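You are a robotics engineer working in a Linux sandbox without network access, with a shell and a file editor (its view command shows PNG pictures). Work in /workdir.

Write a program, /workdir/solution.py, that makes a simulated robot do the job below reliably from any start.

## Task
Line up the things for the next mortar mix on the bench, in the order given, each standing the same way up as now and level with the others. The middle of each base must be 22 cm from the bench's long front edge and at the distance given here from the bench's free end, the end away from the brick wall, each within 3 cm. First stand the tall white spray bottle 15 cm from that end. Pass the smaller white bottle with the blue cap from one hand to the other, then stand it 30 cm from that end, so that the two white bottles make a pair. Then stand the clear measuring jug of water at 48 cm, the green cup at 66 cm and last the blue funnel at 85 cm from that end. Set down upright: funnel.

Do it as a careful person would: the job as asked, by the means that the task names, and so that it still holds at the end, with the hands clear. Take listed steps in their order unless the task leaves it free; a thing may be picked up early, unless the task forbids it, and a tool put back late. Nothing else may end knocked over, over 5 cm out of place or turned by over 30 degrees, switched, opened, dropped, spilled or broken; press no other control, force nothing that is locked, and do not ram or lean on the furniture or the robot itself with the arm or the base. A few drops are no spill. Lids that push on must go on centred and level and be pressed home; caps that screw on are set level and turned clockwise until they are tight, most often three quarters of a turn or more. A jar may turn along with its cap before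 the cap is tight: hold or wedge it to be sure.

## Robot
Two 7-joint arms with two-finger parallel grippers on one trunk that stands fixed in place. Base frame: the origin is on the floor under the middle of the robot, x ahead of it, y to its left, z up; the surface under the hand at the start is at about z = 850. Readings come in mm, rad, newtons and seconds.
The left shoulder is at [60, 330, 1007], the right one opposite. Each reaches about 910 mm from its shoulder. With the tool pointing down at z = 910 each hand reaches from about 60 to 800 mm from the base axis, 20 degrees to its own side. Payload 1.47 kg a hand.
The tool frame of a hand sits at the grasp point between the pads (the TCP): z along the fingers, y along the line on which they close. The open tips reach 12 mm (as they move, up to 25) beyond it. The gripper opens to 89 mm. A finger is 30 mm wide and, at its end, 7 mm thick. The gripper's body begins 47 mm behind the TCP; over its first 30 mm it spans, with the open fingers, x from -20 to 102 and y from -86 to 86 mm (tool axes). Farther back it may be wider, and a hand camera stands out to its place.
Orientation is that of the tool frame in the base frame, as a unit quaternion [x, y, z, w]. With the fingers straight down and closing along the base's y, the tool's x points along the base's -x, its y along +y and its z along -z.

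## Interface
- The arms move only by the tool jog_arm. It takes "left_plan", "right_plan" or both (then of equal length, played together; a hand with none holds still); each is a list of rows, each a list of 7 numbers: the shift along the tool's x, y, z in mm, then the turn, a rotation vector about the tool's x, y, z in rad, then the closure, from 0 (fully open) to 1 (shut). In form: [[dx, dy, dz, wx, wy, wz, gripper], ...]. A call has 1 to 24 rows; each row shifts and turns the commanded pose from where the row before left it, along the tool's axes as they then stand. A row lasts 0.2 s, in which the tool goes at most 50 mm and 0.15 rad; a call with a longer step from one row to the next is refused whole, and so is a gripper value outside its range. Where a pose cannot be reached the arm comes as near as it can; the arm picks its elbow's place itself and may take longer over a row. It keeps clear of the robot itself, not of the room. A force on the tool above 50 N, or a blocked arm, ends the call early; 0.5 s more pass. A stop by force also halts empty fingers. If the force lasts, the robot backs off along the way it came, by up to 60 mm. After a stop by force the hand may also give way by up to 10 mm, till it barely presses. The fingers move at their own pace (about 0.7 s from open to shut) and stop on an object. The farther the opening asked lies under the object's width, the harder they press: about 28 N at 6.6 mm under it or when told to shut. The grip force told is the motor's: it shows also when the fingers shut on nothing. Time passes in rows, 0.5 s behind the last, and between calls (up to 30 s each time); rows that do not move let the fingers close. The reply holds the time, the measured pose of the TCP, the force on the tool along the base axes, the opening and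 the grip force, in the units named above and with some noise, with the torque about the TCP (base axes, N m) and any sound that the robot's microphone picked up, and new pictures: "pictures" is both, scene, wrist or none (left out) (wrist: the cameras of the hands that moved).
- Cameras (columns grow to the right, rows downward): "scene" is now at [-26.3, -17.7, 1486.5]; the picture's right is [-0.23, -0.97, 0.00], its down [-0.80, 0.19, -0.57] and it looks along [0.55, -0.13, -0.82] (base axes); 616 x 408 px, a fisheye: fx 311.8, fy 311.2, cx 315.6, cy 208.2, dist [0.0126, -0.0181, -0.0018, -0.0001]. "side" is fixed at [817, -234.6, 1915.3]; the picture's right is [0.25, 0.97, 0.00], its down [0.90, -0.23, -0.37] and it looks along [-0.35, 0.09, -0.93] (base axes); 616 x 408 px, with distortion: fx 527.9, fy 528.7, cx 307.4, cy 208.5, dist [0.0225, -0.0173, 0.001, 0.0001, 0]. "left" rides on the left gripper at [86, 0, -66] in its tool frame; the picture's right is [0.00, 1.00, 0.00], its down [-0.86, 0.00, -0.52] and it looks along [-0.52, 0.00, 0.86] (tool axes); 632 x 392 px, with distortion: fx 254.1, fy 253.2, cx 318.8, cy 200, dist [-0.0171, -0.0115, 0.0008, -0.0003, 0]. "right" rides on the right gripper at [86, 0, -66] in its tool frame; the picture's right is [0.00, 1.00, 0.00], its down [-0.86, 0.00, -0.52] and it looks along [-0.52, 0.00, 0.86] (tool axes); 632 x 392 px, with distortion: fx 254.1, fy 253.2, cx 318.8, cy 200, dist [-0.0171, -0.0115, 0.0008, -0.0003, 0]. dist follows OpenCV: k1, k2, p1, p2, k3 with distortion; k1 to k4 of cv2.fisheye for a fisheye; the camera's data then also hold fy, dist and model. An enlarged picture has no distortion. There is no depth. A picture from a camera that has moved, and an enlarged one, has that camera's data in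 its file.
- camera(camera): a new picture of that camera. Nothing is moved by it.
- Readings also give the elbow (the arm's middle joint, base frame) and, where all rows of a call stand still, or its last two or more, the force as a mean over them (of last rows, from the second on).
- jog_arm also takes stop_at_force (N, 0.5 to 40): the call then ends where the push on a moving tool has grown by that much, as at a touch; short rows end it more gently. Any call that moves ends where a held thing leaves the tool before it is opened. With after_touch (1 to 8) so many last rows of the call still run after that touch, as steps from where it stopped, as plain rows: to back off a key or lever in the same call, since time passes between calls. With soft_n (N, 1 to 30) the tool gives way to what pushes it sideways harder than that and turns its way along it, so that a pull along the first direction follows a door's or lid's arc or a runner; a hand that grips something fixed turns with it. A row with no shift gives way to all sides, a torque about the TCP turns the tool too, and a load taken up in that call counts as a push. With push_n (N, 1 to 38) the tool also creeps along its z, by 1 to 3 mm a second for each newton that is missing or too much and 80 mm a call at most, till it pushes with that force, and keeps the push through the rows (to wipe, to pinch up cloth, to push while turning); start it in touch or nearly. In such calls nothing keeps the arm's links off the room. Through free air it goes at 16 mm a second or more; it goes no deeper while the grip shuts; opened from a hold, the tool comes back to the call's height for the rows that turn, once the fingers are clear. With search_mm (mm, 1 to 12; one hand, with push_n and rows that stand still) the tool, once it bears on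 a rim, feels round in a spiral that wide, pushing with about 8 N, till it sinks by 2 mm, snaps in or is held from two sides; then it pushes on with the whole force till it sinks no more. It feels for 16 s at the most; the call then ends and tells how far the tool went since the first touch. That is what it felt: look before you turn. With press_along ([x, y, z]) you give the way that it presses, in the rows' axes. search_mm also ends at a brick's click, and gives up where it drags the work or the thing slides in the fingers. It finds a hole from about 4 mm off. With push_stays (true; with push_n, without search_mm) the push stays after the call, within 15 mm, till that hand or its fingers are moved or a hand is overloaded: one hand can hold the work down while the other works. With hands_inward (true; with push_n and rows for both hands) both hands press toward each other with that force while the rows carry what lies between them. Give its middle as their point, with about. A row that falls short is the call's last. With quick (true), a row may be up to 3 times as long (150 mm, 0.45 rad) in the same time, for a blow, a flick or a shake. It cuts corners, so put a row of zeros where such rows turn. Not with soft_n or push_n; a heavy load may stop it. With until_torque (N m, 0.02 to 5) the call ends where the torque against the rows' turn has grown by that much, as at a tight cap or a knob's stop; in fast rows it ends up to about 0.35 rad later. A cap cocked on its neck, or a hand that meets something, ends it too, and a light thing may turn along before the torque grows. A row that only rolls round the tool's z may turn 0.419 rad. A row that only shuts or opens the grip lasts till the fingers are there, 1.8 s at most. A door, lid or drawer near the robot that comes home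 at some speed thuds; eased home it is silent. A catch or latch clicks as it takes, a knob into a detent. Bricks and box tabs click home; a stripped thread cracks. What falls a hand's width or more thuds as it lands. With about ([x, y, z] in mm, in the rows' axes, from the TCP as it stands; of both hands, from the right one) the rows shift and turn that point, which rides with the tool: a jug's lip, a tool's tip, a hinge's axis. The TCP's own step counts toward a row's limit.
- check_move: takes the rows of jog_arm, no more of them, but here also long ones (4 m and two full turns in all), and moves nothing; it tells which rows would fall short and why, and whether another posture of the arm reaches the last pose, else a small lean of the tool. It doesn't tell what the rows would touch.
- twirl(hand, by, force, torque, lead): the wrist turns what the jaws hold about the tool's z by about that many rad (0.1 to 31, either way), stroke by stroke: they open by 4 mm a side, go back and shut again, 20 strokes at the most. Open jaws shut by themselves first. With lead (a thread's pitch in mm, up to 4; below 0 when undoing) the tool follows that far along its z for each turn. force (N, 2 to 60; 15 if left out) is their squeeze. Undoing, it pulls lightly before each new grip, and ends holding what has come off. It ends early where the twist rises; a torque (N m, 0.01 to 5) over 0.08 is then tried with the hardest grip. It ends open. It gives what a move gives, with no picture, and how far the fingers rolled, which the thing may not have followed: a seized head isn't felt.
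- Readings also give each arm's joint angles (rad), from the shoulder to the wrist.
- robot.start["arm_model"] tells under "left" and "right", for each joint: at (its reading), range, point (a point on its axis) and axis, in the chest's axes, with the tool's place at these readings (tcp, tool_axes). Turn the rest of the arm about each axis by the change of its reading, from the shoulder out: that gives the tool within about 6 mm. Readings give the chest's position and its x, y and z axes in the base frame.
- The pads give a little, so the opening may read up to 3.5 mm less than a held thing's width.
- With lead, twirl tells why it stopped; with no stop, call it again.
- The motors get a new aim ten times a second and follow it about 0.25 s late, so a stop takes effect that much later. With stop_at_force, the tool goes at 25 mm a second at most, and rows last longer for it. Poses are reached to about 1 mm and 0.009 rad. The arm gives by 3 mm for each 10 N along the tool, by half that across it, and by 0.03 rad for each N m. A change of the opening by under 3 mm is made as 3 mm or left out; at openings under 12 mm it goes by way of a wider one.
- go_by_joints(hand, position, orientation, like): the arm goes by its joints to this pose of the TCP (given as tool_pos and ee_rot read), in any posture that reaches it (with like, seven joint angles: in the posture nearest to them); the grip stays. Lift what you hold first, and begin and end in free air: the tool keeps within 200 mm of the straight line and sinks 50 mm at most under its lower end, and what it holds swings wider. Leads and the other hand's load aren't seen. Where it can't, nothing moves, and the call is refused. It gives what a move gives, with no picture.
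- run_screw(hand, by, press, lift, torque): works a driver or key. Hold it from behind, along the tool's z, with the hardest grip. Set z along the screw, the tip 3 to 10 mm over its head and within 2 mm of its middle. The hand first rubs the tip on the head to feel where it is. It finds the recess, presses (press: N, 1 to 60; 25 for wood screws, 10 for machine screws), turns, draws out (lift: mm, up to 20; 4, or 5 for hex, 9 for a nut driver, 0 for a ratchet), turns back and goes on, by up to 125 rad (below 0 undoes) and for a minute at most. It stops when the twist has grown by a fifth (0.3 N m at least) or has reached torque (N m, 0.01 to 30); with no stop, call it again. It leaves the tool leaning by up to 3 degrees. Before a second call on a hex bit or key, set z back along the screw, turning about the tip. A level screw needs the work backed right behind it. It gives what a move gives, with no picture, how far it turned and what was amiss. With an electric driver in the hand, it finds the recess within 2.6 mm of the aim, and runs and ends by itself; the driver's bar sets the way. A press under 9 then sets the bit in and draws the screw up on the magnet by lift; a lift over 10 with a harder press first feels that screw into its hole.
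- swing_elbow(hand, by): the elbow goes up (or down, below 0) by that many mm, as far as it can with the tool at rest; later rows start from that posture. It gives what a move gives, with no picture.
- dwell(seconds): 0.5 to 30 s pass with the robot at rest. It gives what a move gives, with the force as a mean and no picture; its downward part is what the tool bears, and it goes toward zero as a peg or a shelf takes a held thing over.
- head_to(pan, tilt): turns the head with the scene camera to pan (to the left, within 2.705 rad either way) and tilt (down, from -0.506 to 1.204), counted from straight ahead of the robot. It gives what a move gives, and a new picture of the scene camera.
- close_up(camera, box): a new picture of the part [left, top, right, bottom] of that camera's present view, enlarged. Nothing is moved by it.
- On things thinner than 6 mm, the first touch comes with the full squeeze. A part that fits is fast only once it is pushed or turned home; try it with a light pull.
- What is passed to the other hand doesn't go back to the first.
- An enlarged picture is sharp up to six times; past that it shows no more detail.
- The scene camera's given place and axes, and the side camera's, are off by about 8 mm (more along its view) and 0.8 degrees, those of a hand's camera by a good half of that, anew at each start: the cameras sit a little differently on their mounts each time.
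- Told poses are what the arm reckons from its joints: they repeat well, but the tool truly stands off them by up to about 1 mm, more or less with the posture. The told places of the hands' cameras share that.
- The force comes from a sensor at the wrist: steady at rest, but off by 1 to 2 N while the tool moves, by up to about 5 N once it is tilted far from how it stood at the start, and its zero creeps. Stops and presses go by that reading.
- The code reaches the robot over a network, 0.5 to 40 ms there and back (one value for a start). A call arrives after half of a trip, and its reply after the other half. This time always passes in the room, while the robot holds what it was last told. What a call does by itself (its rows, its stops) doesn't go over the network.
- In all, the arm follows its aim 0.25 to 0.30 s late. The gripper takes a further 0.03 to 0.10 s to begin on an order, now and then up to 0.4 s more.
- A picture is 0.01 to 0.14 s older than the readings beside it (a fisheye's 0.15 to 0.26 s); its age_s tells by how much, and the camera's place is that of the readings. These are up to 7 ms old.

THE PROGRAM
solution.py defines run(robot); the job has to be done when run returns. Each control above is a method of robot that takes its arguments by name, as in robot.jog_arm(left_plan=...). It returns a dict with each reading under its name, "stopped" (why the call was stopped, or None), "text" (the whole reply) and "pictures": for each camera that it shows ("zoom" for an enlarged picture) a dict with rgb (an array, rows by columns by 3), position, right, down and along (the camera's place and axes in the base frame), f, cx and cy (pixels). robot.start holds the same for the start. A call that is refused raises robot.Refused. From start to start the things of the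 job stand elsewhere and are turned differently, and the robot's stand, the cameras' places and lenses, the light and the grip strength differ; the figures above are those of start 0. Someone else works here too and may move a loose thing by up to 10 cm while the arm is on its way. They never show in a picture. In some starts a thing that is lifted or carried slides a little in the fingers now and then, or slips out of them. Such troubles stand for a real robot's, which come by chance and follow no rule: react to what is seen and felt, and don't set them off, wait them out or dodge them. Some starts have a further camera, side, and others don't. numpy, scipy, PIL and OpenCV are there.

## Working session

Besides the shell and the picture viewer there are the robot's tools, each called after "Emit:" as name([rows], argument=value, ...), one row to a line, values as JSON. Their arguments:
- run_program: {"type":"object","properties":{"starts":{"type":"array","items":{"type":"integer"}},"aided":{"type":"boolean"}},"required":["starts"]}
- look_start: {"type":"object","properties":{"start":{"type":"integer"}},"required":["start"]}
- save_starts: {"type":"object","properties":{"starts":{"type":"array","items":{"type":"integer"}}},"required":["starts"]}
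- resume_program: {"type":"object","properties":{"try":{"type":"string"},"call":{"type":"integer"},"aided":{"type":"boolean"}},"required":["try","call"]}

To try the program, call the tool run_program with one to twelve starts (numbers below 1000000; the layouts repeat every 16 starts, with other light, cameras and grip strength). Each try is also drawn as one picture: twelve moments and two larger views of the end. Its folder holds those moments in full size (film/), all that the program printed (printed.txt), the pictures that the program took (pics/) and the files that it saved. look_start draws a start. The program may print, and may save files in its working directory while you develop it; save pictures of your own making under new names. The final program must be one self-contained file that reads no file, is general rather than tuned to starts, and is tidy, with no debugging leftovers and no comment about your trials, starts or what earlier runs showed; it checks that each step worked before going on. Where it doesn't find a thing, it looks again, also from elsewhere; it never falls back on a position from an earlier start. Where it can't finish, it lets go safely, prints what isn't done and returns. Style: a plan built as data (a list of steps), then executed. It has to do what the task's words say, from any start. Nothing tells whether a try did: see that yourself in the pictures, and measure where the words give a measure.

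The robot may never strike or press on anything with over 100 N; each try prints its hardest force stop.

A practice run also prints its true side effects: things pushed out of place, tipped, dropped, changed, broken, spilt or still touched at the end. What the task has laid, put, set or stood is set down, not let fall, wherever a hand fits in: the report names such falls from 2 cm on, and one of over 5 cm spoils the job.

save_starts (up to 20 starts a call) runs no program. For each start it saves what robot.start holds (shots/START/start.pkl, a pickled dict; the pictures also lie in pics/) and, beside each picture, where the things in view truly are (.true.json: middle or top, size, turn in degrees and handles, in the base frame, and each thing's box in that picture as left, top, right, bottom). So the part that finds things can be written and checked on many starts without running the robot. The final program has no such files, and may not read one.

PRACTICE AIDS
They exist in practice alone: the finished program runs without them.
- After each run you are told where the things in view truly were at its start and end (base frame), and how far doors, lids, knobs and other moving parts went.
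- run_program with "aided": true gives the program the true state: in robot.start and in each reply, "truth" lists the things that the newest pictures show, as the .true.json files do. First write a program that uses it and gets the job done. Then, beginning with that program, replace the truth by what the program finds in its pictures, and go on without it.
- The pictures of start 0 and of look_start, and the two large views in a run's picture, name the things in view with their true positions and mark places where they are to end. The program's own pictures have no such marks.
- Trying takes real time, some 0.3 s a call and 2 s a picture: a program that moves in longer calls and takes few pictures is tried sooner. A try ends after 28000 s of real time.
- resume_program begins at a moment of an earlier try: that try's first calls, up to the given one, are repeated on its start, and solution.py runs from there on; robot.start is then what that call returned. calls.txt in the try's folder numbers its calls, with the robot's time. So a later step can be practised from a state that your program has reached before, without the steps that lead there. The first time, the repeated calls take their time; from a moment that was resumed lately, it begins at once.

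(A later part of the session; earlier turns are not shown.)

View /workdir/dev/o.png

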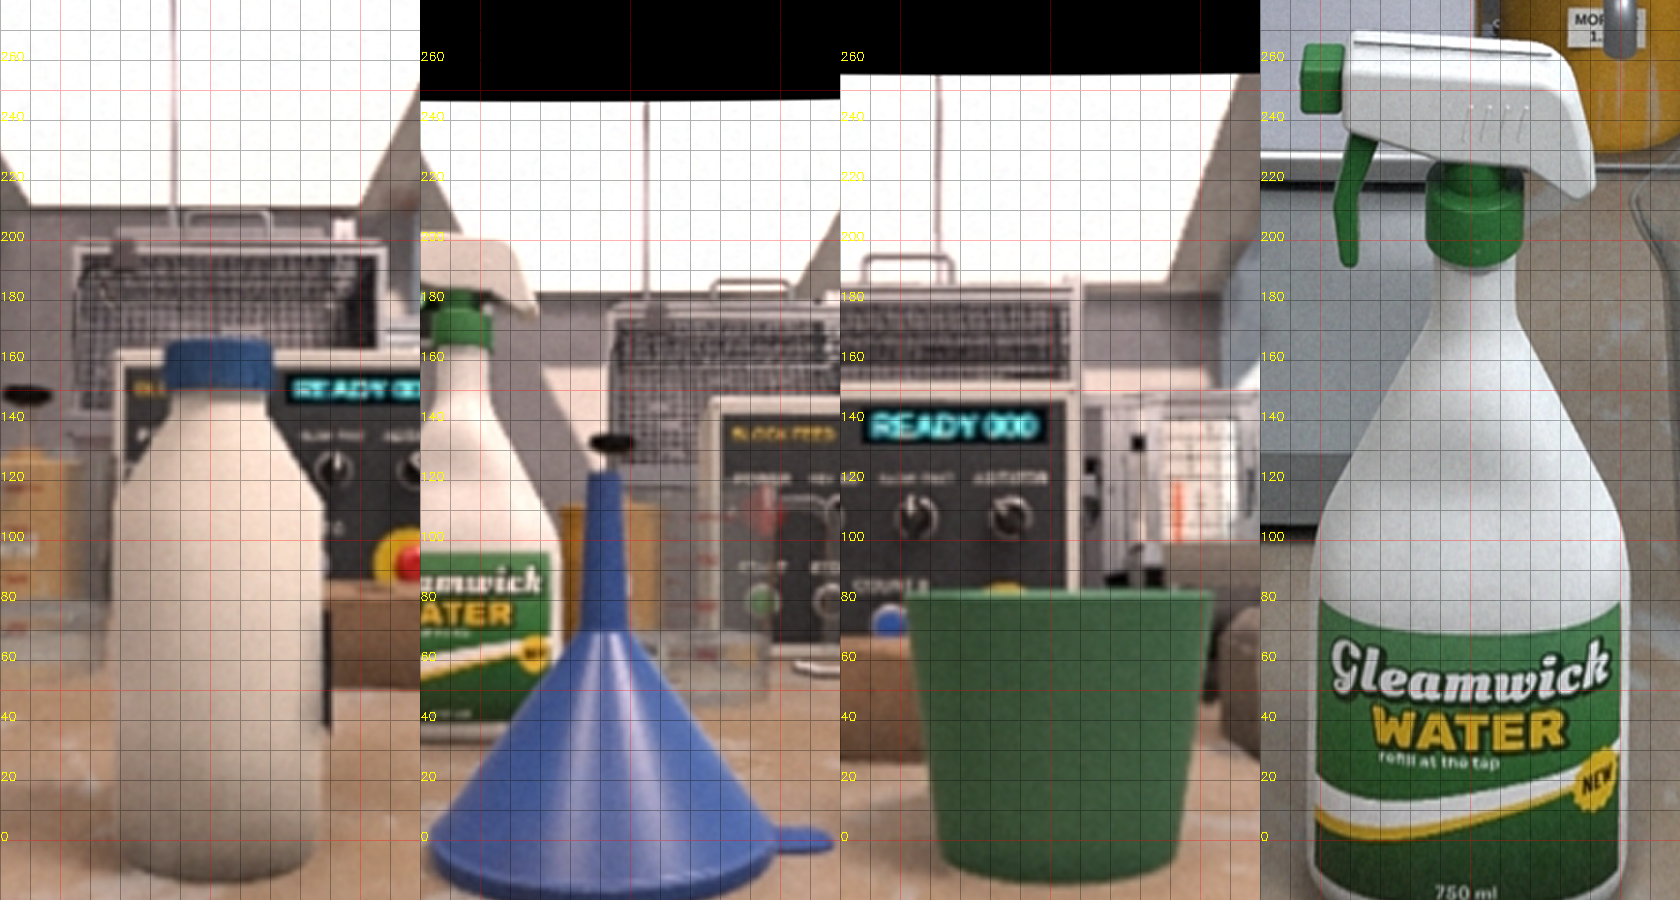

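View /workdir/dev/o2.png

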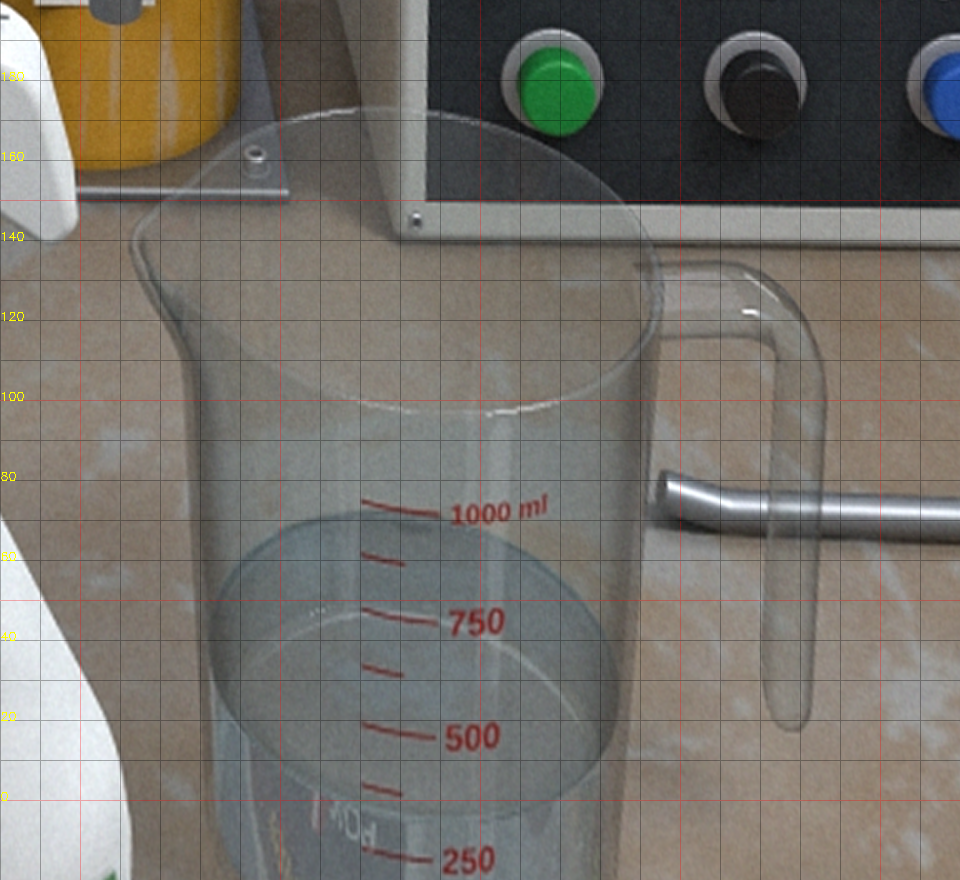

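```bash
mkdir -p /workdir/src; cd /workdir; cat > src/10_head.py <<'E'
"""Line up the things for a mortar mix along the bench.

Units are mm, N and rad unless a name says otherwise; places are in the robot's base frame.
"""
import itertools
from dataclasses import dataclass, field

import cv2
import numpy as np
from scipy import ndimage, optimize, sparse
from scipy.sparse.csgraph import dijkstra
from scipy.spatial.transform import Rotation


# ---------------------------------------------------------------- the job

@dataclass(frozen=True)
class Step:
    action: str          # "stand", or "pass" (from one hand to the other, then stand)
    thing: str
    from_end: float      # middle of the base, from the bench's free end


PLAN = [
    Step("stand", "spray bottle", 150),
    Step("pass", "small bottle", 300),
    Step("stand", "jug", 480),
    Step("stand", "cup", 660),
    Step("stand", "funnel", 850),
]
FROM_FRONT = 220         # middle of every base, from the bench's front edge
BENCH_Z = 850.0
UP = np.array([0.0, 0.0, 1.0])


class Trouble(Exception):
    """A move or a look did not work out; the step can be tried again."""


# ---------------------------------------------------------------- poses

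def unit(v):
    return v / np.linalg.norm(v, axis=-1, keepdims=True)


def turn(vector):
    return Rotation.from_rotvec(vector).as_matrix()


def flat(angle):
    return np.array([np.cos(angle), np.sin(angle), 0.0])


def wrap(angle, middle=0.0):
    return (angle - middle + np.pi) % (2 * np.pi) - np.pi + middle


@dataclass(frozen=True)
class Pose:
    p: np.ndarray
    R: np.ndarray = field(default_factory=lambda: np.eye(3))

    def __matmul__(self, other):
        return Pose(self.p + self.R @ other.p, self.R @ other.R)

    def inverse(self):
        return Pose(-self.R.T @ self.p, self.R.T)

    def place(self, points):
        return np.asarray(points) @ self.R.T + self.p

    def shifted(self, by):
        return Pose(self.p + by, self.R)

    def backed(self, distance):
        return self.shifted(-distance * self.R[:, 2])

    def at_height(self, z):
        return Pose(np.array([*self.p[:2], z]), self.R)

    @property
    def yaw(self):
        return np.arctan2(self.R[1, 0], self.R[0, 0])

    @property
    def tilt(self):
        return np.arccos(np.clip(self.R[2, 2], -1, 1))


def standing(x, y, yaw=0.0):
    return Pose(np.array([x, y, BENCH_Z]), turn(yaw * UP))


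DOWN = np.diag([1.0, -1.0, -1.0])


def pointing(azimuth, lean=0.0):
    """Tool down with its camera toward azimuth; a lean above 0 swings the fingertips that way."""
    return turn(azimuth * UP) @ DOWN @ turn([0, lean, 0])


def swing_and_twist(R):
    """Split a tool orientation into its lean from straight down and its camera's azimuth."""
    axis = np.cross(-UP, R[:, 2])
    size = np.linalg.norm(axis)
    swing = axis * np.arctan2(size, -R[2, 2]) / size if size > 1e-9 else np.zeros(3)
    x = turn(-swing) @ R[:, 0]
    return swing, np.arctan2(x[1], x[0])

E
cat > src/20_shapes.py <<'E'

# ---------------------------------------------------------------- the things and how to hold them
# A solid is an array of rows (x, y, z, radius, half height, rounding): upright cylinders grown by
# a ball.  A thing's own frame has its origin in the middle of its base.

def posts(*rows):
    """Solid from rows (x, bottom, top, radius) that stand along the thing's own x axis."""
    return np.array([[x, 0, (z0 + z1) / 2, r, (z1 - z0) / 2, 0] for x, z0, z1, r in rows], float)


def balls(rows):
    return np.array([[x, y, z, 0, 0, r] for x, y, z, r in rows], float)


def placed(solid, pose):
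    solid = solid.copy()
    if pose.tilt > 0.35 and solid[:, 4].any():
        solid = balls((x, y, z + dz, r + 3) for x, y, z, r, h, _ in solid
                      for dz in np.linspace(-1, 1, 1 + int(h // 10)) * max(h - r / 2, 0))
    solid[:, :3] = pose.place(solid[:, :3])
    return solid


def gaps(a, b, shifts=np.zeros((1, 3))):
    """Least distance between solids a and b for each shift of a."""
    if not len(a) or not len(b):
        return np.full(len(shifts), np.inf)
    least = np.full(len(shifts), np.inf)
    for x, y, z, r, h, s in b:
        d = a[None, :, :3] + shifts[:, None] - (x, y, z)
        across = np.hypot(d[..., 0], d[..., 1]) - a[:, 3] - r
        up = np.abs(d[..., 2]) - a[:, 4] - h
        gap = np.hypot(np.maximum(across, 0), np.maximum(up, 0)) + np.minimum(np.maximum(across, up), 0)
        least = np.minimum(least, (gap - a[:, 5]).min(axis=1) - s)
    return least


def finger_solid(opening):
    tip = 25 - 13 * (opening / 89) ** 2
    return balls((x, side * (opening / 2 + out), z, r) for side in (-1, 1)
                 for x, out, z, r in [(-9, 4, tip - 6, 6), (9, 4, tip - 6, 6), (-8, 6, tip - 20, 8),
                                      (8, 6, tip - 20, 8), (0, 12, tip - 40, 15), (0, 18, tip - 58, 16)])


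def palm_solid(opening):
    knuckle = opening / 2 + 22
    return balls([(0, y, -67, 20) for y in (-knuckle, -knuckle / 2, 0, knuckle / 2, knuckle)]
                 + [(0, y, -92, 22) for y in (-knuckle + 6, knuckle - 6)]
                 + [(0, y, -105, 34) for y in (-22, 22)]
                 + [(0, 0, -140, 45), (0, 0, -190, 50), (0, 0, -245, 62)]
                 + [(82, y, -67, 20) for y in (-8, 8)] + [(50, 0, -95, 18)])


def hand_solid(opening):
    return np.vstack([finger_solid(opening), palm_solid(opening)])


@dataclass(frozen=True)
class Grip:
    tool: Pose           # in the thing's frame
    opening: float       # of the fingers on the way in and out
    width: float         # of what they close on
    cost: float = 0.0


def top_grips(height, width, opening, azimuths, leans):
    return [Grip(Pose(height * UP, pointing(np.radians(a), np.radians(lean))), opening, width,
                 abs(lean) * (0.04 if lean > 0 else 0.06))
            for a in azimuths for lean in leans]


def rim_grips(height, radius, slope, width, azimuths, leans):
    """One finger inside and one outside, both flat against the sloping wall."""
    grips = []
    for a, side, lean in itertools.product(np.radians(azimuths), (-1, 1), leans):
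        R = turn(slope * flat(a + np.pi / 2)) @ pointing(a + side * np.pi / 2, np.radians(lean))
        grips.append(Grip(Pose(radius * flat(a) + height * UP, R), 44, width,
                          abs(lean) * (0.04 if lean > 0 else 0.06)))
    return grips


def side_grips(height, width, back, azimuths, leans):
    """Round the body, with the hand's camera underneath."""
    return [Grip(Pose(height * UP + back * flat(np.radians(a)), pointing(np.radians(a), -np.radians(lean))),
                 89, width) for a in azimuths for lean in leans]


ALL_ROUND = range(0, 360, 15)


@dataclass(frozen=True)
class Kind:
    height: float
    solid: np.ndarray
    grips: list


KINDS = {
    "spray bottle": Kind(
        270, posts((0, 0, 115, 31), (-25, 0, 115, 29), (25, 0, 115, 29), (0, 115, 150, 44), (0, 150, 225, 24),
                   (-42, 188, 270, 15), (-20, 225, 270, 16), (0, 225, 270, 16), (26, 212, 265, 16)),
        top_grips(249, 28, 70, (0, 180), (0, 15, -15, 30))),
    "small bottle": Kind(
        168, posts((0, 0, 118, 36), (0, 118, 135, 31), (0, 135, 168, 20)),
        top_grips(163, 37, 75, ALL_ROUND, (0, 20))),
    "jug": Kind(
        145, posts((0, 0, 70, 55), (0, 70, 145, 60), (-58, 120, 145, 15), (72, 122, 140, 12), (92, 28, 138, 11)),
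        rim_grips(123, 56.5, 0.06, 2.5, [s * a for s in (-1, 1) for a in (45, 60, 75, 90, 105, 120, 135)],
                  (0, 15, 30, 42))),
    "cup": Kind(
        85, posts((0, 0, 40, 46), (0, 40, 85, 52)),
        rim_grips(66, 47.5, 0.134, 3, ALL_ROUND, (0, 20))),
    "funnel": Kind(
        125, posts((0, 0, 20, 58), (0, 20, 45, 46), (0, 45, 70, 27), (0, 70, 125, 8), (66, 0, 6, 13)),
        top_grips(102, 13, 60, ALL_ROUND, (0, 20))),
}
BODY_GRIPS = side_grips(92, 70, 4, ALL_ROUND, (55,))

E
cat > src/30_arms.py <<'E'

# ---------------------------------------------------------------- the arms

SIDE = {"left": 1, "right": -1}
OTHER = {"left": "right", "right": "left"}
FULL_OPENING = 89.0
SHOULDER = {hand: np.array([60.0, 330.0 * side, 1007.0]) for hand, side in SIDE.items()}
REST = {hand: Pose(np.array([300.0, 500.0 * side, 1240.0]), pointing(-side * 1.9)) for hand, side in SIDE.items()}


def roll_middle(hand):
    """The camera azimuth at which the wrist is in the middle of its roll."""
    return -SIDE[hand] * 0.7


def strain(hand, pose):
    """Rough cost of a tool pose for an arm; infinite where it is surely out of reach."""
    to_wrist = pose.backed(247).p - SHOULDER[hand]
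    along = to_wrist @ pose.R[:, 2]
    stretch = np.hypot(along, np.linalg.norm(to_wrist - along * pose.R[:, 2]) - 76)
    roll = abs(wrap(swing_and_twist(pose.R)[1] - roll_middle(hand)))
    if not 120 < stretch < 645 or roll > 2.9:
        return np.inf
    return max(stretch - 590, 0) * 0.04 + max(220 - stretch, 0) * 0.02 + max(roll - 1.6, 0) ** 2 + 0.1 * roll


def sweep(hand, poses, shift, angle):
    """Poses along a path, at most shift and angle apart; the wrist rolls the way it has room."""
    path = []
    for a, b in itertools.pairwise(poses):
        (swing_a, twist_a), (swing_b, twist_b) = swing_and_twist(a.R), swing_and_twist(b.R)
        twist = wrap(twist_b, roll_middle(hand)) - wrap(twist_a, roll_middle(hand))
        if abs(wrap(twist)) < 0.2:
            twist = wrap(twist)
        count = int(max(np.linalg.norm(b.p - a.p) / shift,
                        (abs(twist) + np.linalg.norm(swing_b - swing_a)) / angle)) + 1
        path += [Pose(a.p + t * (b.p - a.p), turn(swing_a + t * (swing_b - swing_a)) @ pointing(twist_a + t * twist))
                 for t in np.arange(1, count + 1) / count]
    return path


class Arms:
    """The robot's moves and readings."""

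    def __init__(self, robot):
        self.robot = robot
        self.now = robot.start
        self.closure = {hand: 0.0 for hand in SIDE}

    def call(self, control, **arguments):
        try:
            reply = getattr(self.robot, control)(**arguments)
        except self.robot.Refused as refusal:
            raise Trouble(f"{control} was refused: {refusal}") from None
        if "left_tool_pos" in reply:
            self.now = reply
        return reply

    def pose(self, hand):
        return Pose(np.array(self.now[hand + "_tool_pos"], float),
                    Rotation.from_quat(self.now[hand + "_ee_rot"]).as_matrix())

    def opening(self, hand):
        return self.now[hand + "_finger_gap"]

    def force(self, hand):
        return np.array(self.now[hand + "_wrist_force"], float)

    def rows(self, hand, path):
        steps = [a.inverse() @ b for a, b in itertools.pairwise([self.pose(hand), *path])]
        return [[*map(float, s.p), *map(float, Rotation.from_matrix(s.R).as_rotvec()), self.closure[hand]]
                for s in steps]

    def can_follow(self, hand, poses):
        path = sweep(hand, [self.pose(hand), *poses], 5000, 1.2)
        for first in range(len(path), 0, -1):
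            if first <= 24:
                reply = self.call("check_move", **{hand + "_plan": self.rows(hand, path[:first - 1] + path[-1:])})
                return "every row is in reach" in reply["text"]

    def move(self, hand, poses, speed=200, **guard):
        """Follow the poses; returns why the move was stopped, or None."""
        path = sweep(hand, [self.pose(hand), *poses], speed * 0.2, 0.13)
        while path:
            part, path = path[:24], path[24:]
            reply = self.call("jog_arm", **{hand + "_plan": self.rows(hand, part)}, **guard)
            if reply["stopped"]:
                return reply["stopped"]
        return None

    def go(self, hand, poses, speed=200, **guard):
        """Follow the poses to their end, or raise Trouble."""
        stopped = self.move(hand, poses, speed, **guard)
        short = np.linalg.norm(self.pose(hand).p - poses[-1].p)
        if stopped or short > 8:
            raise Trouble(f"the {hand} hand stopped {short:.0f} mm short: {stopped}")

    def fingers(self, hand, opening, rows=1):
        """Open or shut the fingers; more rows do it more slowly."""
        start = 1 - self.opening(hand) / FULL_OPENING
        self.closure[hand] = float(np.clip(1 - opening / FULL_OPENING, 0, 1))
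        closures = np.clip(np.linspace(start, self.closure[hand], rows + 1)[1:], 0, 1)
        self.call("jog_arm", **{hand + "_plan": [[0.0] * 6 + [float(c)] for c in closures]})

    def rest(self, seconds=0.5):
        self.call("dwell", seconds=seconds)

E
cat > src/50_routes.py <<'E'

# ---------------------------------------------------------------- planning

CARRY_HEIGHT = 30
PASS_HEIGHT = 40
HOVER = 85               # of the tool behind its grip, on the way in and out


@dataclass(frozen=True)
class Hold:
    hand: str
    name: str
    grip: Grip

    def tool(self, thing_pose):
        return thing_pose @ self.grip.tool


def floor_gap(solid):
    return (solid[:, 2] - solid[:, 4] - solid[:, 5]).min() - BENCH_Z


def way_in_gap(tool, opening, obstacles):
    """Least room round the hand while it comes in along its fingers."""
    shifts = -np.linspace(0, HOVER, 5)[:, None] * tool.R[:, 2]
    return gaps(placed(hand_solid(opening), tool), obstacles, shifts).min()


def crowding(gap):
    return np.inf if gap < 4 else max(40 - gap, 0) ** 2 * 0.004


def free_air_routes(hand, start, goal, opening, obstacles):
    """Routes for an empty hand that keep clear of the obstacles, shortest first."""
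    solid = hand_solid(opening)
    routes = [[goal]]
    low = min(start.p[2], goal.p[2])
    for z in np.arange(low + 40, 1290, 40):
        a, b = start.at_height(max(z, start.p[2])), goal.at_height(max(z, goal.p[2]))
        routes += [[a, b, goal], [a, goal], [b, goal]]
        for lead in (a, start):
            for x in (350, 450):
                via = Pose(np.array([x, (start.p[1] + goal.p[1]) / 2, z]), goal.R)
                routes += [[lead, via, b, goal], [lead, via, goal]]
    routes += [[start.at_height(max(1200, start.p[2])), REST[hand], goal.at_height(max(1200, goal.p[2])), goal]]
    routes.sort(key=lambda r: sum(np.linalg.norm(b.p - a.p) for a, b in itertools.pairwise([start, *r])))
    at_ends = min(gaps(placed(solid, pose), obstacles)[0] for pose in (start, goal))
    for margin in (35, 15):
        for route in routes:
            if any(np.isinf(strain(hand, pose)) for pose in route[:-1] if pose is not start):
                continue
            swept = np.vstack([placed(solid, pose) for pose in sweep(hand, [start, *route], 25, 0.2)])
            if gaps(swept, obstacles)[0] > min(margin, at_ends - 2) and floor_gap(swept) > 10:
                yield route


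def level_route(solid, shift, obstacles, allowed):
    """Level shifts that take a solid round the obstacles to the given shift, and the least room on the way."""
    cell = 10.0
    low, high = np.minimum(shift[:2], 0) - 260, np.maximum(shift[:2], 0) + 260
    xs, ys = (np.arange(np.floor(a / cell), np.ceil(b / cell) + 1) * cell for a, b in zip(low, high))
    spots = np.stack([*np.meshgrid(xs, ys, indexing="ij"), np.zeros((len(xs), len(ys)))], axis=-1).reshape(-1, 3)
    room = np.where(allowed(spots), gaps(solid, obstacles, spots), -1.0)
    toll = 1 + np.clip(40 - room, 0, 40) ** 2 / 60 + 400 * (room < 6)
    index = np.arange(len(spots)).reshape(len(xs), len(ys))
    first, second = [], []
    for i, j in [(0, 1), (1, 0), (1, 1), (1, -1), (1, 2), (2, 1), (1, -2), (2, -1)]:
        part = index[:len(xs) - i, max(-j, 0):len(ys) - max(j, 0)].ravel()
        first.append(part)
        second.append(part + i * len(ys) + j)
    first, second = np.concatenate(first), np.concatenate(second)
    length = np.linalg.norm(spots[first] - spots[second], axis=1) * (toll[first] + toll[second])
    source, node = (int(np.linalg.norm(spots[:, :2] - end, axis=1).argmin()) for end in ((0, 0), shift[:2]))
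    graph = sparse.csr_matrix((length, (first, second)), shape=(len(spots),) * 2)
    before = dijkstra(graph, directed=False, indices=source, return_predecessors=True)[1]
    nodes = [node]
    while nodes[-1] != source:
        nodes.append(before[nodes[-1]])
    line = np.float32(spots[nodes[::-1], :2])
    corners = cv2.approxPolyDP(line[:, None], 4.0, False)[1:-1, 0]
    return [np.array([*c, 0.0]) for c in corners] + [shift], room[nodes].min()

E
cat > src/60_job.py <<'E'

# ---------------------------------------------------------------- doing the job

CLOSE_ENOUGH = 12        # between a base's middle and its goal
TRIES = 6


class Job:
    def __init__(self, robot):
        self.arms = Arms(robot)
        self.eyes = Eyes(self.arms)
        self.holds = {}
        self.taker = {}      # things that have been passed on, and the hand they went to

    # ---- what is where

    def goal(self, step):
        return self.eyes.bench.point(FROM_FRONT, step.from_end)

    def is_done(self, step):
        pose = self.eyes.poses[step.thing]
        return (pose.tilt < 0.1 and np.linalg.norm((pose.p - self.goal(step))[:2]) < CLOSE_ENOUGH
                and (step.action != "pass" or step.thing in self.taker))

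    def obstacles(self, *ignored):
        solids = [placed(KINDS[name].solid, pose) for name, pose in self.eyes.poses.items() if name not in ignored]
        return np.vstack([*solids, self.eyes.clutter])

    def hands_for(self, name, spot):
        if name in self.taker:
            return [self.taker[name]]
        return sorted(SIDE, key=lambda hand: -SIDE[hand] * spot[1])

    # ---- empty hands

    def travel(self, hand, goal, extra=()):
        arms = self.arms
        routes = free_air_routes(hand, arms.pose(hand), goal, arms.opening(hand), np.vstack([self.obstacles(), *extra]))
        for route in itertools.islice(routes, 12):
            if arms.can_follow(hand, route):
                return arms.go(hand, route)
        raise Trouble(f"the {hand} hand has no free way")

    def park(self, hand):
        if np.linalg.norm(self.arms.pose(hand).p - REST[hand].p) > 20:
            self.travel(hand, REST[hand])

    # ---- picking up

    def ranked_holds(self, name, hands, target):
        pose, others = self.eyes.poses[name], self.obstacles(name)
        ranked = []
        for order, hand in enumerate(hands):
            for grip in KINDS[name].grips:
                tools = [pose @ grip.tool, Pose(target, pose.R) @ grip.tool]
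                cost = grip.cost + 3 * order + sum(max(strain(hand, t), strain(hand, t.backed(HOVER))) for t in tools)
                if np.isfinite(cost):
                    cost += sum(crowding(way_in_gap(t, grip.opening, others)) for t in tools)
                    ranked.append((cost, Hold(hand, name, grip), tools))
        ranked.sort(key=lambda entry: entry[0])
        return [(hold, tools) for cost, hold, tools in ranked if np.isfinite(cost)]

    def choose_hold(self, name, hands, target):
        for hold, (pick, drop) in self.ranked_holds(name, hands, target)[:25]:
            self.park(OTHER[hold.hand])
            lift = CARRY_HEIGHT * UP
            if self.arms.can_follow(hold.hand, [pick.backed(HOVER), pick, pick.shifted(lift), drop.shifted(lift),
                                                drop, drop.backed(HOVER)]):
                return hold
        raise Trouble(f"no hand can take the {name}")

    def pick(self, hold):
        arms, eyes, hand, name = self.arms, self.eyes, hold.hand, hold.name
        aim = eyes.poses[name]
        arms.fingers(hand, hold.grip.opening)
        self.travel(hand, hold.tool(aim).backed(HOVER))
        eyes.look(hand, name)
        if np.linalg.norm(eyes.poses[name].p - aim.p) > 15:
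            raise Trouble(f"the {name} is not where it was")
        aim = eyes.poses[name]
        tool = hold.tool(aim)
        stopped = arms.move(hand, [tool.backed(HOVER), tool], 60, stop_at_force=6)
        eyes.look(hand, name)
        if stopped or np.linalg.norm(eyes.poses[name].p - aim.p) > 6:
            arms.move(hand, [tool.backed(HOVER)], 100)
            raise Trouble(f"the {name} is not between the fingers ({stopped})")
        arms.fingers(hand, hold.grip.width + 6, 3)
        arms.fingers(hand, 0)
        self.holds[hand] = hold
        log('gripped', hand, arms)
        arms.move(hand, [tool.shifted(CARRY_HEIGHT * UP)], 50)
        self.check_held(hold)

    def check_held(self, hold):
        self.arms.rest()
        log('held', hold.hand, self.arms)
        self.eyes.look(hold.hand, hold.name)
        if self.eyes.poses[hold.name].p[2] < BENCH_Z + 4 or self.arms.opening(hold.hand) < hold.grip.width - 5:
            self.let_go(hold)
            raise Trouble(f"the {hold.name} slipped out of the {hold.hand} hand")

    # ---- carrying and setting down

    def carry(self, hold, target):
        arms, hand, name = self.arms, hold.hand, hold.name
        tool, pose = arms.pose(hand), self.eyes.poses[name]
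        solid = np.vstack([placed(hand_solid(hold.grip.width), tool), placed(KINDS[name].solid, pose)])
        shift = (target - pose.p) * (1, 1, 0)
        for rise in (0, 70, 130, 170):
            shifts, room = level_route(solid + (0, 0, rise, 0, 0, 0), shift, self.obstacles(name),
                                       lambda spots: self.eyes.bench.in_strip(pose.p + spots, pose.p))
            route = [tool.shifted(s + rise * UP) for s in [np.zeros(3), *shifts]] + [tool.shifted(shift)]
            print('   route', rise, round(room), [np.round(s[:2]) for s in shifts])
            if room >= 8 and arms.can_follow(hand, route):
                stopped = arms.move(hand, route, 110)
                print('   carry', stopped)
                self.check_held(hold)
                if stopped:
                    continue
                return
        self.set_down(hold)
        raise Trouble(f"no free way for the {name}")

    def set_down(self, hold):
        arms, hand = self.arms, hold.hand
        tool, pose = arms.pose(hand), self.eyes.poses[hold.name]
        stopped = arms.move(hand, [tool.shifted((BENCH_Z - pose.p[2] - 5) * UP)], 15, stop_at_force=3)
        log(f'down {stopped}', hand, arms)
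        self.let_go(hold)

    def let_go(self, hold):
        arms, hand = self.arms, hold.hand
        arms.fingers(hand, hold.grip.opening, 4)
        self.holds.pop(hand, None)
        arms.move(hand, [arms.pose(hand).backed(HOVER)], 80)
        self.eyes.look(hand, hold.name)

    # ---- the steps

    def stand(self, step):
        target = self.goal(step)
        hold = self.choose_hold(step.thing, self.hands_for(step.thing, (self.eyes.poses[step.thing].p + target) / 2), target)
        self.pick(hold)
        self.carry(hold, target)
        self.set_down(hold)

    def pass_on(self, step):
        arms, eyes, name = self.arms, self.eyes, step.thing
        if name in self.taker:
            return self.stand(step)
        target = self.goal(step)
        giver = self.hands_for(name, eyes.poses[name].p)[0]
        taker = OTHER[giver]
        meeting = eyes.bench.point(FROM_FRONT, step.from_end + 130)
        first = self.choose_hold(name, [giver], meeting)
        self.pick(first)
        self.carry(first, meeting)
        tool = arms.pose(giver)
        goal_tool = Pose(tool.p + (PASS_HEIGHT - CARRY_HEIGHT) * UP, pointing(0.0))
        arms.go(giver, [goal_tool], 60)
        self.check_held(first)
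        pose = standing(*eyes.poses[name].p[:2]).at_height(eyes.poses[name].p[2])
        second = Hold(taker, name, BODY_GRIPS[12])
        tool = second.tool(pose)
        arms.fingers(taker, 89)
        self.travel(taker, tool.backed(HOVER + 30), [placed(hand_solid(37), arms.pose(giver))])
        eyes.look(taker, name)
        arms.go(taker, [tool], 60, stop_at_force=6)
        eyes.look(taker, name)
        arms.fingers(taker, 76, 2)
        arms.fingers(taker, 0)
        log('both', taker, arms); log('both', giver, arms)
        self.holds[taker] = second
        arms.fingers(giver, first.grip.opening, 3)
        self.holds.pop(giver)
        self.taker[name] = taker
        arms.go(giver, [arms.pose(giver).backed(HOVER)], 80)
        self.check_held(second)
        self.park(giver)
        self.carry(second, target)
        self.set_down(second)

    def do(self, step):
        for _ in range(TRIES):
            try:
                self.eyes.look_round()
                if self.is_done(step):
                    return True
                {"stand": self.stand, "pass": self.pass_on}[step.action](step)
            except Trouble as trouble:
                print(f"{step.thing}: {trouble}")
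                for hold in list(self.holds.values()):
                    self.set_down(hold)
        return False


def run(robot):
    job = Job(robot)
    for hand in SIDE:
        job.arms.go(hand, [job.arms.pose(hand).at_height(1240), REST[hand]])
    job.arms.call("head_to", pan=0.0, tilt=0.85)
    for step in PLAN:
        print('==', step.thing)
        if not job.do(step):
            print('not done', step)
            break
    for hand in SIDE:
        job.park(hand)
    job.eyes.look_round()
    for step in PLAN:
        print(step.thing, np.round(job.eyes.poses[step.thing].p - job.goal(step), 1))
E
cat > src/40_truth.py <<'E'

def log(tag, h, arms):
    l = arms.now
    print('  ', tag, 't', l['time'], h, l[h+'_tool_pos'], 'F', l[h+'_wrist_force'], 'T', l[h+'_torque'], 'gap', l[h+'_finger_gap'], l[h+'_gripper_force'])

@dataclass(frozen=True)
class Bench:
    corner: np.ndarray
    inward: np.ndarray
    along: np.ndarray
    def point(self, a, b): return self.corner + a * self.inward + b * self.along
    def in_strip(self, points, start):
        u = (points - self.corner) @ self.inward; v = (points - self.corner) @ self.along
        u0 = (start - self.corner) @ self.inward; v0 = (start - self.corner) @ self.along
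        return (u > 25) & (v > 40) & ((u < 270) | ((u < u0 + 15) & (abs(v - v0) < 25)))

NAMES = {'spray bottle': ('spray bottle', -2.5), 'plasticiser bottle': ('small bottle', 0), 'measuring jug': ('jug', 14.5), 'mixing cup': ('cup', 0), 'funnel': ('funnel', 10)}
class Eyes:
    def __init__(self, arms):
        self.arms = arms; self.poses = {}; self.clutter = np.zeros((0, 6)); self.raw = {}; self.n = 0
        self.take(arms.robot.start)
    def take(self, rep):
        for t in rep['truth']:
            if t['name'] == 'front of the bench':
                self.bench = Bench(np.array([t['top'][0] - 130, t['top'][1] + 900, 850.]), np.array([1., 0, 0]), np.array([0, -1., 0]))
            if t['name'] in NAMES:
                n, off = NAMES[t['name']]; yaw = np.radians(t['yaw'])
                p = np.array(t['centre']) - off * flat(yaw); p[2] = t['foot_top_z'][0]
                self.poses[n] = Pose(p, turn(yaw * UP))
                key = (t['centre'], t['yaw'], t['tilt'], t['foot_top_z'])
                if n in self.raw and key != self.raw[n]: print('      *', n, *key, 't', rep['time'], 'moved', np.round(np.subtract(key[0], self.raw[n][0])))
                self.raw[n] = key
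    def snap(self, cam):
        import pickle
        rep = self.arms.call('camera', camera=cam); self.take(rep); self.n += 1
        pickle.dump(dict(cam=cam, pic=rep['pictures'][cam], truth=rep['truth'], last={k: v for k, v in rep.items() if k not in ('pictures', 'truth')}), open(f'v{self.n:03d}.pkl', 'wb'))
    def look(self, hand, name): self.snap(hand)
    def look_round(self): self.snap('scene')

E
cat src/10* src/20* src/30* src/40_truth.py src/50* src/60* > solution.py; python3 -c "import solution"
```

```text
(no output)
```

Emit:
run_program(starts=[0], aided=true)

```text
start 0: the program crashed; ended at 22 s after 16 calls; force stops 0; side effects: spray is still touched; picture: runs/004_start0/film.png
truly, at the start (base frame, mm): spray bottle middle [524.0, -42.0, 985.0], turned -90.0 degrees; front of the bench top [440.0, -450.0, 850.0], turned -90.0 degrees; plasticiser bottle middle [526.0, -365.0, 932.0], turned -39.0 degrees; measuring jug middle [665.0, -216.0, 922.0], turned -90.0 degrees; mixing cup middle [447.0, -552.0, 893.0], turned 2.0 degrees; funnel middle [390.0, -166.0, 912.0], turned -90.0 degrees; spray bottle trigger middle [524.0, -6.0, 1075.0], turned to -0.0 degrees (shut 0.0, open 20.0); bottle cap middle [526.0, -365.0, 1010.0], turned -39.0 degrees
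truly, at the end (base frame, mm): spray bottle middle [524.0, -41.0, 1015.0], turned -90.0 degrees; front of the bench top [440.0, -450.0, 850.0], turned -90.0 degrees; plasticiser bottle middle [526.0, -365.0, 932.0], turned -39.0 degrees; measuring jug middle [665.0, -216.0, 922.0], turned -90.0 degrees; mixing cup middle [447.0, -552.0, 893.0], turned 2.0 degrees; funnel middle [390.0, -166.0, 912.0], turned -90.0 degrees; spray bottle trigger middle [524.0, -4.0, 1105.0], turned to -0.0 degrees (shut 0.0, open 20.0); bench scale tare button middle [716.0, 50.0, 914.0], slid to -0.0 (shut 0.0, open 2.0); bottle cap middle [526.0, -365.0, 1010.0], turned -39.0 degrees; bench scale middle [860.0, 110.0, 1060.0], turned -90.0 degrees; power isolator middle [888.0, -260.0, 990.0], turned to 0.0 degrees (shut -90.0, open 0.0)
truly, parts that move: spray bottle trigger turns from 0 (shut) to 20 (open) degrees: -0 at the start, -0 to -0 on the way, -0 at the end; bench scale tare button slides from 0 (shut) to 2 (open) mm: -0 at the start, -0 to -0 on the way, -0 at the end; power isolator turns from -90 (shut) to 0 (open) degrees: 0 at the start, 0 to 0 on the way, 0 at the end
== spray bottle
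   gripped t 20.1 left [523.8, -45.6, 1098.6] F [0.7, 0.0, 0.4] T [0.0, -0.01, 0.0] gap 32.9 27.6
   held t 22.4 left [523.7, -44.1, 1128.4] F [-0.3, 0.0, -7.9] T [0.0, -0.04, 0.02] gap 32.9 27.5
Traceback (most recent call last):
  File "solution.py", line 659, in run
    if not job.do(step):
           ~~~~~~^^^^^^
  File "solution.py", line 644, in do
    {"stand": self.stand, "pass": self.pass_on}[step.action](step)
    ~~~~~~~~~~~~~~~~~~~~~~~~~~~~~~~~~~~~~~~~~~~~~~~~~~~~~~~~^^^^^^
  File "solution.py", line 598, in stand
    self.pick(hold)
    ~~~~~~~~~^^^^^^
  File "solution.py", line 547, in pick
    self.check_held(hold)
    ~~~~~~~~~~~~~~~^^^^^^
  File "solution.py", line 552, in check_held
    self.eyes.look(hold.hand, hold.name)
    ~~~~~~~~~~~~~~^^^^^^^^^^^^^^^^^^^^^^
  File "solution.py", line 371, in look
    def look(self, hand, name): self.snap(hand)
                                ~~~~~~~~~^^^^^^
  File "solution.py", line 369, in snap
    rep = self.arms.call('camera', camera=cam); self.take(rep); self.n += 1
                                                ~~~~~~~~~^^^^^
  File "solution.py", line 365, in take
    if n in self.raw and key != self.raw[n]: print('      *', n, *key, 't', rep['time'], 'moved', np.round(np.subtract(key[0], self.raw[n][0])))
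                                                                            ~~~^^^^^^^^
KeyError: 'time'
```

```bash
cd /workdir; cat $(ls -d runs/* | tail -1)/printed.txt
```

```text
== spray bottle
   gripped t 20.1 left [523.8, -45.6, 1098.6] F [0.7, 0.0, 0.4] T [0.0, -0.01, 0.0] gap 32.9 27.6
   held t 22.4 left [523.7, -44.1, 1128.4] F [-0.3, 0.0, -7.9] T [0.0, -0.04, 0.02] gap 32.9 27.5
Traceback (most recent call last):
  File "solution.py", line 659, in run
    if not job.do(step):
           ~~~~~~^^^^^^
  File "solution.py", line 644, in do
    {"stand": self.stand, "pass": self.pass_on}[step.action](step)
    ~~~~~~~~~~~~~~~~~~~~~~~~~~~~~~~~~~~~~~~~~~~~~~~~~~~~~~~~^^^^^^
  File "solution.py", line 598, in stand
    self.pick(hold)
    ~~~~~~~~~^^^^^^
  File "solution.py", line 547, in pick
    self.check_held(hold)
    ~~~~~~~~~~~~~~~^^^^^^
  File "solution.py", line 552, in check_held
    self.eyes.look(hold.hand, hold.name)
    ~~~~~~~~~~~~~~^^^^^^^^^^^^^^^^^^^^^^
  File "solution.py", line 371, in look
    def look(self, hand, name): self.snap(hand)
                                ~~~~~~~~~^^^^^^
  File "solution.py", line 369, in snap
    rep = self.arms.call('camera', camera=cam); self.take(rep); self.n += 1
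                                                ~~~~~~~~~^^^^^
  File "solution.py", line 365, in take
    if n in self.raw and key != self.raw[n]: print('      *', n, *key, 't', rep['time'], 'moved', np.round(np.subtract(key[0], self.raw[n][0])))
                                                                            ~~~^^^^^^^^
KeyError: 'time'
```

```bash
cd /workdir; sed -i "s/'t', rep\['time'\]/'t', self.arms.now['time']/" src/40_truth.py; sed -i 's/top_grips(249, 28, 70/top_grips(249, 34, 75/' src/20_shapes.py
cat > src/90_time.py <<'E'

import time as _t, collections as _c
_T=_c.defaultdict(lambda:[0,0.]); _call=Arms.call; _run=run
def _timed(self, control, **a):
    t=_t.perf_counter()
    try: return _call(self, control, **a)
    finally: _T[control][0]+=1; _T[control][1]+=_t.perf_counter()-t
Arms.call=_timed
def run(robot):
    t=_t.perf_counter()
    try: _run(robot)
    finally: print('real', round(_t.perf_counter()-t), 'cpu', round(_t.process_time()), {k:(v[0],round(v[1])) for k,v in _T.items()})
E
cat src/10* src/20* src/30* src/40_truth.py src/50* src/60* src/90* > solution.py
```

```text
(no output)
```

Emit:
run_program(starts=[0], aided=true)

```text
start 0: the program ran to its end; ended at 205 s after 163 calls; force stops 0; side effects: none; picture: runs/005_start0/film.png
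truly, at the start (base frame, mm): spray bottle middle [524.0, -42.0, 985.0], turned -90.0 degrees; front of the bench top [440.0, -450.0, 850.0], turned -90.0 degrees; plasticiser bottle middle [526.0, -365.0, 932.0], turned -39.0 degrees; measuring jug middle [665.0, -216.0, 922.0], turned -90.0 degrees; mixing cup middle [447.0, -552.0, 893.0], turned 2.0 degrees; funnel middle [390.0, -166.0, 912.0], turned -90.0 degrees; spray bottle trigger middle [524.0, -6.0, 1075.0], turned to -0.0 degrees (shut 0.0, open 20.0); bottle cap middle [526.0, -365.0, 1010.0], turned -39.0 degrees
truly, at the end (base frame, mm): spray bottle middle [529.0, 303.0, 985.0], turned -90.0 degrees; front of the bench top [440.0, -450.0, 850.0], turned -90.0 degrees; plasticiser bottle middle [531.0, 151.0, 932.0], turned -75.0 degrees; measuring jug middle [529.0, -44.0, 922.0], turned -93.0 degrees; mixing cup middle [530.0, -210.0, 893.0], turned 5.0 degrees; funnel middle [530.0, -409.0, 912.0], turned -90.0 degrees; spray bottle trigger middle [529.0, 339.0, 1075.0], turned to -0.0 degrees (shut 0.0, open 20.0)
truly, parts that move: spray bottle trigger turns from 0 (shut) to 20 (open) degrees: -0 at the start, -0 to -0 on the way, -0 at the end; bench scale tare button slides from 0 (shut) to 2 (open) mm: -0 at the start, -0 to -0 on the way, -0 at the end; power isolator turns from -90 (shut) to 0 (open) degrees: 0 at the start, 0 to 0 on the way, 0 at the end; belt speed dial turns from -60 (shut) to 60 (open) degrees: 0 at the start, 0 to 0 on the way, 0 at the end; belt direction switch turns from -40 (shut) to 40 (open) degrees: 40 at the start, 40 to 40 on the way, 40 at the end; agitator switch turns from -40 (shut) to 40 (open) degrees: -40 at the start, -40 to -40 on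 the way, -40 at the end; emergency stop slides from 0 (shut) to 8 (open) mm: 0 at the start, 0 to 0 on the way, 0 at the end; count reset button slides from 0 (shut) to 5 (open) mm: -0 at the start, -0 to -0 on the way, -0 at the end
 -1.]
   down stopped in row 11 (right hand): the force on the tool changed by as much as was asked; the commanded pose now lies on the row's line, as far along as the tool got t 145.4 right [492.5, 10.3, 974.3] F [0.2, 0.4, -3.2] T [0.08, 0.05, 0.03] gap 5.5 27.8
      * jug [529.0, -44.0, 922.0] -93.0 0 [850.0, 995.0] t 149.3 moved [  0.   1. -29.]
== cup
   gripped t 163.0 right [482.6, -586.4, 917.1] F [0.8, 0.2, 3.2] T [0.07, 0.13, -0.01] gap 5.2 26.3
   held t 165.2 right [480.6, -583.4, 944.5] F [0.0, 0.4, -0.5] T [-0.09, -0.02, 0.02] gap 4.4 26.4
      * cup [446.0, -553.0, 921.0] 6.0 1 [877.0, 965.0] t 165.2 moved [-1. -1. 28.]
   route 0 29 [array([  0., 160.]), array([ 80., 320.]), array([ 84., 343.])]
   carry None
   held t 171.2 right [564.3, -240.9, 944.3] F [-0.1, 0.6, -0.3] T [-0.11, -0.03, 0.02] gap 4.4 26.4
      * cup [529.0, -211.0, 920.0] 6.0 1 [876.0, 964.0] t 171.2 moved [ 83. 342.  -1.]
   down stopped in row 11 (right hand): the force on the tool changed by as much as was asked; the commanded pose now lies on the row's line, as far along as the tool got t 173.9 right [565.4, -240.8, 919.1] F [0.1, 0.6, -0.5] T [-0.13, -0.01, 0.02] gap 4.4 26.3
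      * cup [530.0, -210.0, 893.0] 5.0 0 [850.0, 935.0] t 177.9 moved [  1.   1. -27.]
== funnel
   gripped t 187.8 right [389.7, -155.6, 952.5] F [-0.3, 0.4, 0.4] T [-0.07, -0.05, 0.02] gap 18.1 27.8
   held t 189.9 right [389.4, -156.0, 981.7] F [-0.1, 0.6, -0.1] T [-0.09, 0.0, 0.01] gap 18.1 27.8
      * funnel [389.0, -167.0, 942.0] -90.0 0 [879.0, 1005.0] t 189.9 moved [-1. -1. 30.]
   route 0 41 [array([-10., -20.]), array([-10., -90.]), array([  20., -150.]), array([  80., -210.]), array([ 141., -243.])]
   carry None
   held t 195.9 right [530.6, -399.2, 982.1] F [-0.1, 0.4, -0.1] T [-0.06, -0.02, 0.01] gap 18.1 27.9
      * funnel [530.0, -410.0, 942.0] -90.0 0 [879.0, 1006.0] t 195.9 moved [ 141. -243.    0.]
   down stopped in row 12 (right hand): the force on the tool changed by as much as was asked; the commanded pose now lies on the row's line, as far along as the tool got t 199.0 right [530.6, -399.1, 952.5] F [-0.2, 0.4, 0.7] T [-0.02, 0.01, 0.02] gap 18.1 27.3
      * funnel [530.0, -409.0, 912.0] -90.0 0 [850.0, 975.0] t 202.9 moved [  0.   1. -30.]
spray bottle [-1.   0.5  0. ]
small bottle [1. 1. 0.]
jug [-0.2  0.5  0. ]
cup [0. 0. 0.]
funnel [0. 1. 0.]
real 507 cpu 4 {'jog_arm': (76, 376), 'head_to': (1, 5), 'camera': (47, 70), 'check_move': (24, 11), 'dwell': (15, 43)}
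```

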